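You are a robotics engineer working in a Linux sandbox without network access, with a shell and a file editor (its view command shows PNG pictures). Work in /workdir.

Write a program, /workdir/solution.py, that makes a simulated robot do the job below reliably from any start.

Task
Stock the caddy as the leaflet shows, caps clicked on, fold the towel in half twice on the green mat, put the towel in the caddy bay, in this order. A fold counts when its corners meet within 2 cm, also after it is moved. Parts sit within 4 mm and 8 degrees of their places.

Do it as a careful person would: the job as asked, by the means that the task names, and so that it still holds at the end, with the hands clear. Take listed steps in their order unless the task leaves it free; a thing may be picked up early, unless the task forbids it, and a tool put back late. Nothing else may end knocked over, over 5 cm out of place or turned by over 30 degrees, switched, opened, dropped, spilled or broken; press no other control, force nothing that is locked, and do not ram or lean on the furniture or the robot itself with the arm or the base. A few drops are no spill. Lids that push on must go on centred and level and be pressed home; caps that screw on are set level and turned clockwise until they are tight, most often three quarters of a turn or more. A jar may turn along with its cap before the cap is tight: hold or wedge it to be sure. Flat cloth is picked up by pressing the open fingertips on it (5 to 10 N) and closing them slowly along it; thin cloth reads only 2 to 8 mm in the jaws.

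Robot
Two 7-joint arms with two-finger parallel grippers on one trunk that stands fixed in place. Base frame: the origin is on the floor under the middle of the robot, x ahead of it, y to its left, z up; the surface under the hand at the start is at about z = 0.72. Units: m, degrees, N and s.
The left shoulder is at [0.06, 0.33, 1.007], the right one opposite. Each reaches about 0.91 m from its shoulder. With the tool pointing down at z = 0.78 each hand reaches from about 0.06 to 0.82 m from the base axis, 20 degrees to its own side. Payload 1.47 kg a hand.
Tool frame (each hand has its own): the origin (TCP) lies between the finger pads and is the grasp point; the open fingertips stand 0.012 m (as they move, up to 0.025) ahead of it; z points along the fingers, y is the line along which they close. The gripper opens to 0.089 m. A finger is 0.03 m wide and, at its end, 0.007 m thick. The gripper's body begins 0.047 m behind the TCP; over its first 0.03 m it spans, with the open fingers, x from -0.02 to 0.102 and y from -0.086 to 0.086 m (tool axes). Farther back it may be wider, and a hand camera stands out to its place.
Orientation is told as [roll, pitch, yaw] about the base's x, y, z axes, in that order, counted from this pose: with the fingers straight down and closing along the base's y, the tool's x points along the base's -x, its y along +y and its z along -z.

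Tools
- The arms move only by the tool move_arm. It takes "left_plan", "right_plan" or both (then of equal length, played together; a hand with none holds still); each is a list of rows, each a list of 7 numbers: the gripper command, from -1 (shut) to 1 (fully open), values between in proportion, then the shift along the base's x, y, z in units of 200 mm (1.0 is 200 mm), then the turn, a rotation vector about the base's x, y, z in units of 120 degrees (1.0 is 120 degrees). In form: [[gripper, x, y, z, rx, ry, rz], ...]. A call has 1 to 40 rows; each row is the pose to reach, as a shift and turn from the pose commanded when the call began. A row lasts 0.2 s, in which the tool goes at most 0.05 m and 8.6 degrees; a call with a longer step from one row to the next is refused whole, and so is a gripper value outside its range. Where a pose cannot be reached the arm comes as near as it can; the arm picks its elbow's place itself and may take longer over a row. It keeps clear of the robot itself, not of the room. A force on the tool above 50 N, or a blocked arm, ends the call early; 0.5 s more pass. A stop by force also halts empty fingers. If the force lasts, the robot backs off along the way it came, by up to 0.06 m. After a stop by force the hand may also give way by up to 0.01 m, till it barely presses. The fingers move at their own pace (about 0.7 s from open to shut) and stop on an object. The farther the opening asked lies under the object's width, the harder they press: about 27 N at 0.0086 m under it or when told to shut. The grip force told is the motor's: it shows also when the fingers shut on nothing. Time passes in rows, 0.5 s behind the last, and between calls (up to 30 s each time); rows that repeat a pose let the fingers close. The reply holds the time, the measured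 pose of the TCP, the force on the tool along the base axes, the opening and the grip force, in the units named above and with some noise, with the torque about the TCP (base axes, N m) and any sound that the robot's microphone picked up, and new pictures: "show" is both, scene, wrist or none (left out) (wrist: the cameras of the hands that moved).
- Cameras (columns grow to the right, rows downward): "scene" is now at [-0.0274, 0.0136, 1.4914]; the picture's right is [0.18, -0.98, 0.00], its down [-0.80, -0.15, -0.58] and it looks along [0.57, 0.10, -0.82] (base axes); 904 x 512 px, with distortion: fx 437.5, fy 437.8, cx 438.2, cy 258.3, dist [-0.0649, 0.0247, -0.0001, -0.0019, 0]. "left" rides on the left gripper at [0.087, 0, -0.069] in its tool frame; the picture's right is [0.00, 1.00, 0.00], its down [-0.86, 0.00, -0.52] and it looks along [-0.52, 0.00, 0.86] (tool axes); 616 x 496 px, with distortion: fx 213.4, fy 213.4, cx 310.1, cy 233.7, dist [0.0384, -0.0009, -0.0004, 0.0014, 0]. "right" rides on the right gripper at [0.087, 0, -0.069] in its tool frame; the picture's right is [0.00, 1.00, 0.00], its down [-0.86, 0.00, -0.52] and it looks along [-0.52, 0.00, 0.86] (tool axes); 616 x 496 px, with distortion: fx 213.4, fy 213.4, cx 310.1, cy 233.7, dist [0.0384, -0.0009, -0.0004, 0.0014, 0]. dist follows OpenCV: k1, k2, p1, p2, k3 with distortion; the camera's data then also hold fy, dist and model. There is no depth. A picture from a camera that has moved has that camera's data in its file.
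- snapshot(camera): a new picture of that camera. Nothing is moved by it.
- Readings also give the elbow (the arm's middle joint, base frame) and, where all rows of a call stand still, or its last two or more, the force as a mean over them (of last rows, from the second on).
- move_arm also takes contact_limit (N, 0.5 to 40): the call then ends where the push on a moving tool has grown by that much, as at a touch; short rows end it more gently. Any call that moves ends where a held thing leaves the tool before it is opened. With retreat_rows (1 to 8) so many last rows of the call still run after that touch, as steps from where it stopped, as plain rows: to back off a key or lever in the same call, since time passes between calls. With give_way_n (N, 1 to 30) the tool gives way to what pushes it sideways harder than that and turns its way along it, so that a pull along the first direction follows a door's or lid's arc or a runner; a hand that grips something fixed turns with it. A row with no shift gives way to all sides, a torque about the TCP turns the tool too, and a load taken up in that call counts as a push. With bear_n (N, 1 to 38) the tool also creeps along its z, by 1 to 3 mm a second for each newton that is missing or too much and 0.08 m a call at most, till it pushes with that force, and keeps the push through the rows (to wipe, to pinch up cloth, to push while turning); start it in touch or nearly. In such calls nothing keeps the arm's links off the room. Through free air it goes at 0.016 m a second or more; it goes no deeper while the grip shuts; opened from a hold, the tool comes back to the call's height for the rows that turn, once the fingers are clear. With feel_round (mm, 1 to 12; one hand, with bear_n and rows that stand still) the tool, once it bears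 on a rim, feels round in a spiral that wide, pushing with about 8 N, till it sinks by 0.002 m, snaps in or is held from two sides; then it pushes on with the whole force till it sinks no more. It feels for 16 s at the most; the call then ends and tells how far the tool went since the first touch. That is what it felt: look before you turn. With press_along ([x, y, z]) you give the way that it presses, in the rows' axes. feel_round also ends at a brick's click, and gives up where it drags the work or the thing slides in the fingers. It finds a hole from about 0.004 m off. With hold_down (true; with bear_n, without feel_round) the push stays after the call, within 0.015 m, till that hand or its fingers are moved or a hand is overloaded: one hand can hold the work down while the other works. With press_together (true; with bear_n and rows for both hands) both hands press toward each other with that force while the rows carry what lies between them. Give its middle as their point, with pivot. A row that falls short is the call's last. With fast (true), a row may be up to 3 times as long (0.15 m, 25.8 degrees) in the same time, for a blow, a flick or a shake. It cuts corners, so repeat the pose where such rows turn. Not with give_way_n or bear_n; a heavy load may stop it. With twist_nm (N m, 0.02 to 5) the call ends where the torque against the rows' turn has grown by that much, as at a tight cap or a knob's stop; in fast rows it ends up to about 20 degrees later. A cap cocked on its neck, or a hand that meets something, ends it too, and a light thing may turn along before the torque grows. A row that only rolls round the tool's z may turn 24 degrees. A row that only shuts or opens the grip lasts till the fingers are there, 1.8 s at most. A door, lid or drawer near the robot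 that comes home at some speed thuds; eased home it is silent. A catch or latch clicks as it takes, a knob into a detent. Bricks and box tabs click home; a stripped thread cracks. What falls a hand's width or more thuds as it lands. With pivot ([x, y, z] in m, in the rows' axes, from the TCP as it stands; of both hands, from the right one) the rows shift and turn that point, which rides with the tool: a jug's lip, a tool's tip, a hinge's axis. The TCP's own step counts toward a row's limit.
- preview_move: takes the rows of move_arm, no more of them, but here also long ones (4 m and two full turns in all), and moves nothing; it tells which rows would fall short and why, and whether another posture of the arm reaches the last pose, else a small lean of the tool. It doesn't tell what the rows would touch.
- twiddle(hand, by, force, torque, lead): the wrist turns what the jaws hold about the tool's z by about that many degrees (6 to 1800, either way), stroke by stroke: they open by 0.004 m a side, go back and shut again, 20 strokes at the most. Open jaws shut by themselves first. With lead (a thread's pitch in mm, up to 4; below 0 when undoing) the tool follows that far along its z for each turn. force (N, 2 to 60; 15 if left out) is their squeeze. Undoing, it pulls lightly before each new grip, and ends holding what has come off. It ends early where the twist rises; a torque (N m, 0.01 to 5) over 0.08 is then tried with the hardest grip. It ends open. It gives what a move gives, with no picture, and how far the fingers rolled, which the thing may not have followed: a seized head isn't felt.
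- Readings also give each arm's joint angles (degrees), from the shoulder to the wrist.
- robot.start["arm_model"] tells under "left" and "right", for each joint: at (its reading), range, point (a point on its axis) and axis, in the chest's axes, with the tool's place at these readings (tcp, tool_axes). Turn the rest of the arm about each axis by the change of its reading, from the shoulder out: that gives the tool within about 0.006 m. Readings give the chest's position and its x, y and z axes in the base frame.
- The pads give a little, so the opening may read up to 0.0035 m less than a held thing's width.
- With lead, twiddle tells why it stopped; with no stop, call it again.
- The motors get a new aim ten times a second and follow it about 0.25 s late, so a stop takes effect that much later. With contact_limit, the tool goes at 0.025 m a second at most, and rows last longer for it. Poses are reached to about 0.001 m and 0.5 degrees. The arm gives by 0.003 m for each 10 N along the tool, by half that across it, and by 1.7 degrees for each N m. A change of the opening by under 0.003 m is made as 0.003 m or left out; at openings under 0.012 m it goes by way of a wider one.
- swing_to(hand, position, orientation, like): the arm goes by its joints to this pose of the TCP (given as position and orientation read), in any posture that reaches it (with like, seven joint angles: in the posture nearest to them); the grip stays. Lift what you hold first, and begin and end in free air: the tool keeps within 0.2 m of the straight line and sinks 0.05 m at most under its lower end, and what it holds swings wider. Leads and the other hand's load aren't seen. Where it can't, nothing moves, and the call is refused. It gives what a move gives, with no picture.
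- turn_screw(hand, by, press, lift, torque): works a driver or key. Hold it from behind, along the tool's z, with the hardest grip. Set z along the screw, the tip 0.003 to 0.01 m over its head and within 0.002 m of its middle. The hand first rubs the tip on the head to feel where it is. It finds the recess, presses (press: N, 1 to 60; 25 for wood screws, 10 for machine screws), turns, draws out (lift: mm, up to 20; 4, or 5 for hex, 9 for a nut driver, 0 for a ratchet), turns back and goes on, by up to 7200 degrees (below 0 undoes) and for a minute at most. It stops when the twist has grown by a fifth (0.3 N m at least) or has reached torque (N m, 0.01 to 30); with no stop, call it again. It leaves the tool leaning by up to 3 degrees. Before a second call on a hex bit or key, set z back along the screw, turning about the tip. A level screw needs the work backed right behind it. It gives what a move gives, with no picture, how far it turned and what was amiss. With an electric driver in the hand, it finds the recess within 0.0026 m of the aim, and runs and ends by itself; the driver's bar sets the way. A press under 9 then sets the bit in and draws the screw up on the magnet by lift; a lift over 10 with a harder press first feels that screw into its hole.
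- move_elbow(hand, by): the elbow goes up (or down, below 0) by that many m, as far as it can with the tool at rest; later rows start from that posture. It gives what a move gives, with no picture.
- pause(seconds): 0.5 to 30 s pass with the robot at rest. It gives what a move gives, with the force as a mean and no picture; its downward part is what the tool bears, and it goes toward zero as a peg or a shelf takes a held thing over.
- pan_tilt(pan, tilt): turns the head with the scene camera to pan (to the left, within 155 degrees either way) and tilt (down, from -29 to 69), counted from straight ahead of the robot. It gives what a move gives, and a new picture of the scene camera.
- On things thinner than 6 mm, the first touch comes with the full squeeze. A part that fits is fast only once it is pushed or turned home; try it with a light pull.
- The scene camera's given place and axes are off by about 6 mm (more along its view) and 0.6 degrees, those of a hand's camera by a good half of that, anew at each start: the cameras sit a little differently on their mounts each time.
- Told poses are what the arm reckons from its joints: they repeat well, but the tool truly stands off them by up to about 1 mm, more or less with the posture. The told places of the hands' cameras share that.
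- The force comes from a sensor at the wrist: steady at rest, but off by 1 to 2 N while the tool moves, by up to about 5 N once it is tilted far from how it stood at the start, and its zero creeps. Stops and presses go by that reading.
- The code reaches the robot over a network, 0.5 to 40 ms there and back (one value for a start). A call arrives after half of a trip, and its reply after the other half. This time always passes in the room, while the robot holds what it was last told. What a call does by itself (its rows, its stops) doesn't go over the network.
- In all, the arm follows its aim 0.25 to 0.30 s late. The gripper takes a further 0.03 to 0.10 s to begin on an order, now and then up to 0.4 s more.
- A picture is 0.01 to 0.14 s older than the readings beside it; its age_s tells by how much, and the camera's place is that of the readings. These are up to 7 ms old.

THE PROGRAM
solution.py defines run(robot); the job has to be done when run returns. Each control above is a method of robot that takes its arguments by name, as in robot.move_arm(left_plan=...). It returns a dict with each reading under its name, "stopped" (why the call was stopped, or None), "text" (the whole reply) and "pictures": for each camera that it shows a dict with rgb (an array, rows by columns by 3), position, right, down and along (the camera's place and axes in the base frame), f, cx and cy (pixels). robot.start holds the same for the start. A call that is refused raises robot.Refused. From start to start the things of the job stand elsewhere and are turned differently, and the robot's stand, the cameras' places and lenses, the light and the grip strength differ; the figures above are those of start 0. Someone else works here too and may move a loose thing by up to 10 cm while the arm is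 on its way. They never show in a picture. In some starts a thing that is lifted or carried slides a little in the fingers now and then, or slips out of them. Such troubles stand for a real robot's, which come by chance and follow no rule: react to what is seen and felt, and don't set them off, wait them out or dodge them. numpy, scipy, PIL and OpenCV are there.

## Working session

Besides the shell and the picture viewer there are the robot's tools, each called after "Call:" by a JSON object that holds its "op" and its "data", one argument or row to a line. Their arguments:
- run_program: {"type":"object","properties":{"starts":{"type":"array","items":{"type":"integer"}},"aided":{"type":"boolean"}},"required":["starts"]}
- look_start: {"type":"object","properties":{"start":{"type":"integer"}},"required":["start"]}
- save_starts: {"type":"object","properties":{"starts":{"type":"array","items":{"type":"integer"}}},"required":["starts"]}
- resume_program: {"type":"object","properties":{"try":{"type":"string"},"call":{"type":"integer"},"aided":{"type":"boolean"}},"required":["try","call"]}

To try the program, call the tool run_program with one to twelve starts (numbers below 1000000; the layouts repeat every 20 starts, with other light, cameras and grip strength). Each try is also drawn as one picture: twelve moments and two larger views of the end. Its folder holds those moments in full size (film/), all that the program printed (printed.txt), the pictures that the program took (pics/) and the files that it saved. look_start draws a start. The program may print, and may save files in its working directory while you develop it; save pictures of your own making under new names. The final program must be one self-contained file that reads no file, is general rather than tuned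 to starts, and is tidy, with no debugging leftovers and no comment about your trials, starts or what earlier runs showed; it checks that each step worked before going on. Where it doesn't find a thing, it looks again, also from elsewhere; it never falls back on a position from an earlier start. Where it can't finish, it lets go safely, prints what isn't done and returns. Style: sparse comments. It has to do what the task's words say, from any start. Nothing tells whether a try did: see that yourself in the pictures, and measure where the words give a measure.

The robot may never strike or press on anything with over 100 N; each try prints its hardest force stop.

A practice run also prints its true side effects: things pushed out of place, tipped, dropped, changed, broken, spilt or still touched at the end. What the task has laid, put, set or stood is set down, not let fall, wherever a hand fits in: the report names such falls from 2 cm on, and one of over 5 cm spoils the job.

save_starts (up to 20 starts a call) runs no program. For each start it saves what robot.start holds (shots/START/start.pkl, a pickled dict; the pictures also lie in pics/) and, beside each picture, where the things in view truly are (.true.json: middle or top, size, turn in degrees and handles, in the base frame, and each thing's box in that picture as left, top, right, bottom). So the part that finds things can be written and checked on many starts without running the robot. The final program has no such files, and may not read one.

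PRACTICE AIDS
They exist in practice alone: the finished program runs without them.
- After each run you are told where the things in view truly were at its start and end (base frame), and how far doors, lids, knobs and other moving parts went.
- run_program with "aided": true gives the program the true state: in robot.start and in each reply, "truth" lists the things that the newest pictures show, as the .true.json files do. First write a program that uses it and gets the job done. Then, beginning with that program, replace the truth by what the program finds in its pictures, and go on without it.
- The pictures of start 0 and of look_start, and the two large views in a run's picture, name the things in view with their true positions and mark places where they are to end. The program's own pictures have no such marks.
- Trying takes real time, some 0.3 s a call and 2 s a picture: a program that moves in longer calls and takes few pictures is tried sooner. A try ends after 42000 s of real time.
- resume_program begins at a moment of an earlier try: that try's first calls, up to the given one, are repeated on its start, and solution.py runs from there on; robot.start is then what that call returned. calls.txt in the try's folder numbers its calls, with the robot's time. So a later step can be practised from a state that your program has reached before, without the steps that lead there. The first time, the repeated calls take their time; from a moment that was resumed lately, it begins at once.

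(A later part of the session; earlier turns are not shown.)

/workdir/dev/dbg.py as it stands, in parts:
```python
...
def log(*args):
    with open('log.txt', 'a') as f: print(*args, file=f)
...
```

```bash
cd /workdir && sed -n 1,305p src/30_parts.py | grep -n -A26 "^def likeness\|^def settle\|^class Body" | cut -c1-170; grep -h "felt r\|MOVED cleaning" runs/0{35,36,43}_start*/log.txt | cut -c1-150 | head -50; cat dev/mock4.py
```

```text
50:class Body:
51-    """A part at a pose: the middle of its foot and the direction of its axis."""
52-
53-    def __init__(self, name, foot, axis=UP):
54-        self.name, self.shape = name, SHAPES[name]
55-        self.foot, self.axis = np.array(foot, float), unit(axis)
56-
57-    def point(self, height):
58-        return self.foot + self.axis * height
59-
60-    @property
61-    def middle(self):
62-        return self.point(self.shape.height / 2)
63-
64-    @property
65-    def upright(self):
66-        return bool(self.axis[2] > 0.97)
67-
68-    @property
69-    def top(self):
70-        """The height of its highest point."""
71-        return self.middle[2] + abs(self.axis[2]) * self.shape.height / 2 + np.linalg.norm(self.axis[:2]) * self.shape.radius
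72-
73-    def upended(self):
74-        return Body(self.name, self.point(self.shape.height), -self.axis)
75-
76-    def like(self, before):
--
198:def settle(views, body, others, reach):
199-    """Fit an upright body sideways."""
200-    quality = 0.0
201-    for half, step in ((reach, 0.001), (0.0012, 0.0002)):
202-        body, quality = edge_fit(views, body, others, level_grid((0, 0), half, step, 0).reshape(-1, 3))
203-    return body, quality
204-
205-
206-def body_distance(points, body):
207-    local = points - body.foot
208-    height = local @ body.axis
209-    out = np.sqrt(np.maximum((local ** 2).sum(-1) - height ** 2, 0))
210-    levels = np.unique(np.r_[body.shape.z, (body.shape.z[1:] + body.shape.z[:-1]) / 2])
211-    radii = body.shape.radius_at(levels - 1e-6)
212-    steps = [(z, r) for z, r in zip(levels, radii) if r > radii[levels > z].max(initial=0)]
213-    return np.min([np.hypot(np.maximum(out - r, 0), np.maximum(np.maximum(height - z, -height), 0)) for z, r in steps], 0)
214-
215-
216-def apart(body, other):
217-    return body_distance(np.linspace(body.foot, body.point(body.shape.height), 9), other).min() - body.shape.radius
218-
219-
220:def likeness(views, body, others):
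221-    """How well the colours on and around a body agree with it (up to 1), and on how many pixels."""
222-    total = weight = pixels = 0
223-    for view in views:
224-        if (body.foot - view.pos) @ view.axes[2] < 0.03:
225-            continue
226-        labels = silhouette(view, body, others)
227-        own = ((labels > 0) & (labels < 100)).astype(np.uint8)
228-        rim = cv2.dilate(own, np.ones((7, 7), np.uint8)) & ~cv2.dilate(own, np.ones((3, 3), np.uint8)) & (labels == 0)
229-        inner, outer = (np.argwhere(mask) for mask in (own & (labels != 1 + COLOURS.index('metal')), rim))
230-        inner, outer = (tuple(p[in_sight(view, p[:, ::-1])].T) for p in (inner, outer))
231-        if len(inner[0]) < 25 or len(outer[0]) < 10:
232-            continue
233-        colours = labels[inner].astype(int) - 1
234-        main = max(set(body.shape.colours) - {COLOURS.index('metal')}, key=lambda c: (colours == c).sum())
235-        size = math.sqrt(len(colours))
236-        total += size * (view.maps[(*inner, colours)].mean() - 0.8 * view.maps[outer][:, main].mean())
237-        weight += size
238-        pixels += len(colours)
239-    return total / max(weight, 1), pixels
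240-
241-
242-def tumble(views, body, others):
243-    """Fit a body that may lie at any slant."""
244-    dice = np.random.default_rng(0)
245-    quality = 0.0
246-    for size in (0.006, 0.004, 0.0025, 0.0015, 0.0008):
   felt r t82.5 z0.7965 F[-0.5, 3.3, 7.0] o0.0487 g22.2 ['the right tool went since the first touch: [0.0051, -0.0023, -0.0026]']
  ## MOVED cleaning caddy [0.638, -0.165, 0.738] -> [0.646, -0.164, 0.738] tilt 0 yaw -88.0 -89.0 between 54.5 88.9
   felt r t120.1 z0.8722 F[-1.1, 1.6, 6.7] o0.0521 g27.3 ['the right tool went since the first touch: [0.0015, 0.0059, -0.0014]']
  ## MOVED cleaning caddy [0.646, -0.164, 0.738] -> [0.642, -0.157, 0.738] tilt 0 yaw -89.0 -88.0 between 89.7 133.7
   felt r t176.7 z0.8438 F[-0.2, -0.5, -0.1] o0.0515 g23.0 ['the right tool went since the first touch: [0.0035, -0.0043, -0.0291]', 'stopped in row 3
  ## MOVED cleaning caddy [0.642, -0.157, 0.738] -> [0.636, -0.167, 0.738] tilt 0 yaw -88.0 -91.0 between 148.1 183.2
   felt r t211.3 z0.8352 F[-1.6, -1.5, 9.4] o0.0487 g22.0 ['the right tool went since the first touch: [-0.0041, 0.0036, -0.0008]']
   felt r t266.4 z0.8365 F[-1.0, 1.6, 8.3] o0.0487 g21.8 ['the right tool went since the first touch: [0.0044, 0.0039, -0.0003]']
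   felt r t414.7 z0.8244 F[-0.8, -0.8, 0.7] o0.0496 g25.1 ['the right tool went since the first touch: [-0.0007, 0.004, -0.0061]', 'stopped in row 3 (
# crash test of the towel loop in solution.py with the kinematic robot and synthetic outlines
import sys,os,pickle,numpy as np
src=open('/workdir/dev/harness.py').read()
os.makedirs('/workdir/tmp/mock',exist_ok=True); os.chdir('/workdir/tmp/mock'); open('log.txt','w')
exec(compile(open('/workdir/solution.py').read(),'solution.py','exec'))
S=pickle.load(open('/workdir/shots/2/start.pkl','rb')); L=pickle.load(open('/workdir/tmp/layouts.pkl','rb')); k=int(sys.argv[1])
exec(src[src.index('class Robot'):src.index('WHERE={}')])
class R(Robot):
    def snapshot(s,camera): return {'pictures':{camera:S['pictures'][camera]},'truth':[dict(name='towel',own_corners=[[.5,.4,.723],[.5,.41,.724],[.51,.4,.725],[.5,.4,.73]],lies_open=.3,top_z=.74)]}
r=R(); A=Arms(r); H=Hands(A); caddy=Caddy(*L[k]['caddy'])
for h in HANDS: H.park(h)
T=Towel(A,H,caddy,stocked(caddy)); m=Mat(*L[k]['mat'],0,.46,.40); T.unmoved=lambda o:None
def survey(): T.mat=m
T.survey=survey; FLAT=[0]
def outline():
    A.look('scene'); sc=m.world([-.06,.005])
    if T.folds==1: FLAT[0]=0; r.taut=[]; return rect(sc,(.3,.18),CREASE)
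    r.taut=[.43,.25]
    if T.folds==2: return rect(sc+.075*toward(CREASE),(.15,.18),CREASE)
    if T.folds==3: return rect(caddy.world(BAY),(.15,.18),0)
    if FLAT[0]: r.taut=[.26]; return rect(m.world([-.165,.045])+.15*toward(SPREAD),(.36,.3),SPREAD)
    return rect(m.xy,(.2,.2),30)
T.outline=outline
def towel_in(view,centre,half,cell,z=0):
    if half==0.045: return wedge(centre,LAST)
    if half==0.07:
        o=rect(centre,(.05,.05),0); o.corner=lambda outward:centre; return o
    if half==0.25: return wedge(m.world([-.225,-.2])+.1*toward(42),42)
    FLAT[0]=1; c=(H.tip('right')[:2]+H.tip('left')[:2])/2+.21*toward(DIAGONAL+90)
    return Outline(np.vstack([wedge(c+s*.04*toward(DIAGONAL),DIAGONAL-90-5*s).points for s in (-1,1)]),.002,np.array([0,0,.77]))
def scoop(hand,tip,skew=0):
    globals()['LAST']=tip[1]; Towel.scoop(T,hand,tip,skew)
T.scoop=scoop; seam=lambda *a: np.random.rand()
try: T.stow()
except Failed as e: print('FAILED',e)
print(r.r['time_s']); print(''.join(l[:120].rstrip()+'\n' for l in open('log.txt') if l.startswith(('STEP','MISS','  CARRY','   probes','   !!'))))
```

```bash
cd /workdir && grep -h -B2 "MISSED.*did not get there" runs/043_start*/log.txt | cut -c1-330 | head -24; python3 - <<'EOF'
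import glob,ast,numpy as np
R=[]
for f in glob.glob('/workdir/runs/043_start*/log.txt'):
    for l in open(f,errors='ignore'):
        if l.startswith('SEATS'): R.append({k:max(a for a,b in v) for k,v in ast.literal_eval(l[6:]).items()})
print({k:(min(r[k] for r in R),max(r[k] for r in R)) for k in R[0]})
EOF
cat dev/harness.py | cut -c1-200
```

```text
  tail 0.421 18 true corner 2 at 5 z 0.724
   !! 556.6 ['right hand out of reach, approached as far as the arm can: row 4 (row 4: the arm would meet the other arm; short by 0.014 m and 0.0 degrees)'] [[63, 29, 1, 94, -28, 43, 64]]
MISSED 556.6 a hand did not get there
--
   placed 525.9 [2, 8, 71, 72, 73, 74] [0.0064, 0.0044]
   combed 530.5 [1, 8, 23, 24, 29, 29] [0.0405, 0.0391]
MISSED 536.4 a hand did not get there
--
  tail 0.418 27 true corner 2 at 9 z 0.73
   !! 781.7 ['right hand out of reach, approached as far as the arm can: row 2 (row 2: the arm would meet the other arm; short by 0.011 m and 0.0 degrees)'] [[59, 22, 1, 97, -21, 41, 47]]
MISSED 781.7 a hand did not get there
--
   placed 548.8 [5, 27, 60, 63, 74, 76] [0.0036, 0.0021]
   combed 554.6 [5, 13, 13, 16, 27, 29] [0.0395, 0.0401]
MISSED 560.7 a hand did not get there
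--
   placed 909.8 [6, 18, 63, 68, 69, 75] [0.0044, 0.004]
   combed 914.8 [7, 13, 18, 19, 25, 26] [0.0405, 0.0401]
MISSED 920.8 a hand did not get there
{'pot': (0.11, 0.29), 'can': (0.83, 0.93), 'lid': (0.82, 0.87), 'red cap': (0.9, 0.96), 'green bottle': (0.73, 0.85), 'blue bottle': (0.72, 0.84), 'green cap': (0.56, 0.59), 'blue cap': (0.58, 0.61), 'remover': (0.71, 0.79), 'brush': (0.24, 0.27), 'swab tube': (0.61, 0.82)}
# kinematic clearances of the towel steps in all layouts: harness.py [NAME=value ...] [layouts]
import sys; sys.path.insert(0,'/workdir/dev')
exec(open('/workdir/dev/lib.py').read())
from scipy.spatial import cKDTree
exec(open('/workdir/dev/e43.py').read().split('T0 = {}')[0])
for n in 'log corners spread_of folded brief rec mark'.split(): globals()[n]=lambda *a,**k: None
nearest=lambda p:''
import time
args=[a for a in sys.argv[1:] if '=' not in a]
for a in sys.argv[1:]:
    if '=' in a: exec(a)
L=pickle.load(open('/workdir/tmp/layouts.pkl','rb'))
S=pickle.load(open('/workdir/shots/0/start.pkl','rb'))
class Robot:
    class Refused(Exception): pass
    def __init__(s): s.start=S; s.r=dict(S,stopped=None,time_s=0); s.rows=[]; s.taut=None
    def state(s): return {h:(np.array(s.r[h+'_position']),Rot.from_euler('xyz',s.r[h+'_orientation'],degrees=True),s.r[h+'_opening']) for h in HANDS}
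    def snapshot(s,camera): return {'pictures':{camera:S['pictures'][camera]}}
    def swing_to(s,hand,position,orientation,like=None):
        s.r=dict(s.r,text=''); s.r[hand+'_position']=position; s.r[hand+'_orientation']=orientation; s.rows.append(s.state()); s.r['time_s']+=3; return s.r
    def move_arm(s,**kw):
        s0=s.state(); n=max(len(kw.get(h+'_plan',[])) for h in HANDS); s.r=dict(s.r,text='',stopped=None); s.r['time_s']+=0.5+0.2*n
        for h in HANDS:
            if h+'_plan' in kw:
                P=np.array(kw[h+'_plan']); assert 1<=len(P)<=40 and np.abs(P[:,0]).max()<=1
                Q=np.vstack([np.zeros(7),P]); assert np.linalg.norm(np.diff(Q[:,1:4],axis=0),axis=1).max()<=0.25001
                R=Rot.from_rotvec(np.radians(Q[:,4:]*120)); assert np.degrees((R[1:]*R[:-1].inv()).magnitude()).max()<=8.6
        for i in range(n):
            for h in HANDS:
                if h+'_plan' in kw:
                    p=np.array(kw[h+'_plan'][i])
                    s.r[h+'_position']=(s0[h][0]+p[1:4]*0.2).tolist()
                    s.r[h+'_orientation']=(Rot.from_rotvec(np.radians(p[4:]*120))*s0[h][1]).as_euler('xyz',degrees=True).tolist()
                    s.r[h+'_opening']=max(0.003,(p[0]+1)/2*0.089)
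            if i%2==0 or i==n-1: s.rows.append(s.state())
            if 'contact_limit' in kw and 'left_plan' in kw and 'right_plan' in kw and s.taut:
                st=s.state(); tips=[st[h][0]-st[h][1].apply(UP)*TIP for h in HANDS]
                if np.linalg.norm(tips[0]-tips[1])>s.taut[0]: s.taut.pop(0); s.r['stopped']='x'; break
        return s.r
def rect(c,size,yaw):
    g=level_grid((0,0),np.array(size)/2,0.002,0)[...,:2].reshape(-1,2)
    return Outline(np.array(c)+g@turn2(yaw).T,0.002,np.array([0,0,.77]))
def wedge(tip,nose):
    return rect(tip+0.05*2**.5*toward(nose),(.1,.1),nose+45)
WHERE={}
def judge(A,rows,bodies,caddy):
    WHERE.clear()
    worst=dict(hand=1,arm=1,part=1,caddy=1,j7=0,j4=180,ik=0,j6=0,tiltl=0,tiltr=0)
    for st in rows:
        sk,cl={},{}
        for h,(pos,rot,gap) in st.items():
            j=A.chain[h].posture(pos,rot,0,bent=10)
            cl[h]=pos+np.vstack(hand_points(gap))@tool_axes(rot).T
            worst['tilt'+h[0]]=max(worst['tilt'+h[0]],math.degrees(np.linalg.norm(split(rot)[0])))
            if j is None: worst['ik']+=1; WHERE['ik']=h[0]+str(((pos-at(m.xy,MAT))*100).round().astype(int).tolist()); continue
            p=A.chain[h].forward(np.radians(j))[2]; pts=[p[0],p[3],p[4],p[6],pos+rot.apply(UP)*0.12]
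            sk[h]=np.vstack([np.linspace(a,b,10) for a,b in zip(pts,pts[1:])])
            worst['j7']=max(worst['j7'],abs(j[6])); worst['j4']=min(worst['j4'],j[3]); worst['j6']=max(worst['j6'],abs(j[5]-40))
            full=cl[h]; tip=pos-rot.apply(UP)*TIP-at(m.xy,MAT); tag=h[0]+str((tip*100).round().astype(int).tolist()).replace(' ','')
            v=min(*(body_distance(full,b).min() for b in bodies),*(body_distance(sk[h][:31],b).min()-0.06 for b in bodies))
            if v<worst['part']: worst['part']=v; WHERE['part']=tag
            uv=caddy.local(full[:,:2]); outside=np.linalg.norm(np.maximum(np.abs(uv)-CADDY_HALF,0),axis=-1); inside=np.clip((BAY_HALF-np.abs(uv-BAY)).min(-1),0,1)
            v=np.hypot(outside+inside,np.maximum(full[:,2]-CADDY_TOP,0)).min()
            if v<worst['caddy']: worst['caddy']=v; WHERE['caddy']=tag
        v=cKDTree(cl['left']).query(cl['right'])[0].min()
        if v<worst['hand']: worst['hand']=v; WHERE['hand']=tag
        if len(sk)==2: worst['arm']=min(worst['arm'],cKDTree(sk['left']).query(sk['right'])[0].min())
    return worst
def show(k,name,w,t):
    print(f"{k:2d} {name:7s} t{t:3.0f}",' '.join(f"{n} {v*1000:4.0f}" for n,v in w.items() if n in('hand','arm','part','caddy')),' '.join(f"{n} {v:3.0f}" for n,v in w.items() if n not in('hand','arm',
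STEPS=globals().get('STEPS','open,openl,bay,once,twice,carry2,carry3').split(',')
for k in [int(a) for a in args] or (0,2,6,9,10,14,17):
    r=Robot(); A=Arms(r); H=Hands(A); caddy=Caddy(*L[k]['caddy'])
    s=Stocker.__new__(Stocker); s.caddy,s.bodies=caddy,{}
    for n in ORDER: s.bodies[n]=s.seat(n)
    bodies=list(s.bodies.values())
    T=Towel(A,H,caddy,bodies); m=T.mat=Mat(*L[k]['mat'],0,.46,.40); T.unmoved=lambda o:None
    for h in HANDS: H.park(h)
    T.half,T.short=.1795,.06
    def towel_in(view,centre,half,cell,z=0):
        if half==0.045: return wedge(centre,LAST)
        if half==0.07:
            o=rect(centre,(.05,.05),0); o.corner=lambda outward:centre; return o
        return QUEUE.pop(0)()
    def scoop(hand,tip,skew=0):
        globals()['LAST']=tip[1]; Towel.scoop(T,hand,tip,skew)
    T.scoop=scoop
    def apex():
        c=(H.tip('right')[:2]+H.tip('left')[:2])/2+.21*toward(DIAGONAL+90)
        return Outline(np.vstack([wedge(c+s*.04*toward(DIAGONAL),DIAGONAL-90-5*s).points for s in (-1,1)]),.002,np.array([0,0,.77]))
    tail=lambda:wedge(m.world([-.225,-.2])+.1*toward(42),42)
    def whole(hand,outline,inwards):
        sc=[0.05*(hand=='left'),0.05*(hand=='right')]
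        globals()['seam']=lambda *a: sc.pop(0)
        T.pluck(outline,inwards); T.opposite_corners(); T.short_edge(); T.lay_out()
    FLAT=m.world([-.165,.045])+.15*toward(SPREAD)
    sc=m.world(globals().get('STRIP',[-0.06,0.005]))
    packet=rect(sc+.075*toward(CREASE),(.15,.18),CREASE)
    def carry(f):
        q=packet.quad(CREASE,0); K=probes(T,'left',q.corners[3],q.axis-45); g=f(T,q,K); T.withdraw(['right']); probes(T,'left',*g)
    def out(outline,inwards):
        T.pluck(outline,inwards); print('   ',np.round(H.bearing['left'])); T.trail(); T.let_go(['left'])
    for name,taut,queue,f in (('open',[.43,.25],[tail]*3+[apex],lambda:whole('right',rect(m.world([-.03,0.03]),(.2,.2),30),range(-120,121,15))),
        ('openl',[.43,.25],[tail]*3+[apex],lambda:whole('left',packet,[CREASE-225])),
        ('bay',[],[tail],lambda:out(rect(caddy.world(BAY),(.15,.18),0),[-45,0,-90])),
        ('once',[.26],[],lambda:T.fold_once(rect(FLAT,(.36,.3),SPREAD).quad(SPREAD,0))),
        ('twice',[],[],lambda:T.fold_twice(rect(sc,(.3,.18),CREASE).quad(CREASE,0))),
        ('carry2',[],[],lambda:carry(carry2)),('carry3',[],[],lambda:carry(carry3))):
        if name not in STEPS: continue
        r.rows=[]; r.taut=taut; QUEUE=queue; t0=r.r['time_s']
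        try: f(); T.withdraw()
        except Missed as e: print('MISSED',e); T.holding=set(); T.withdraw()
        show(k,name,judge(A,r.rows,bodies,caddy),r.r['time_s']-t0)
```

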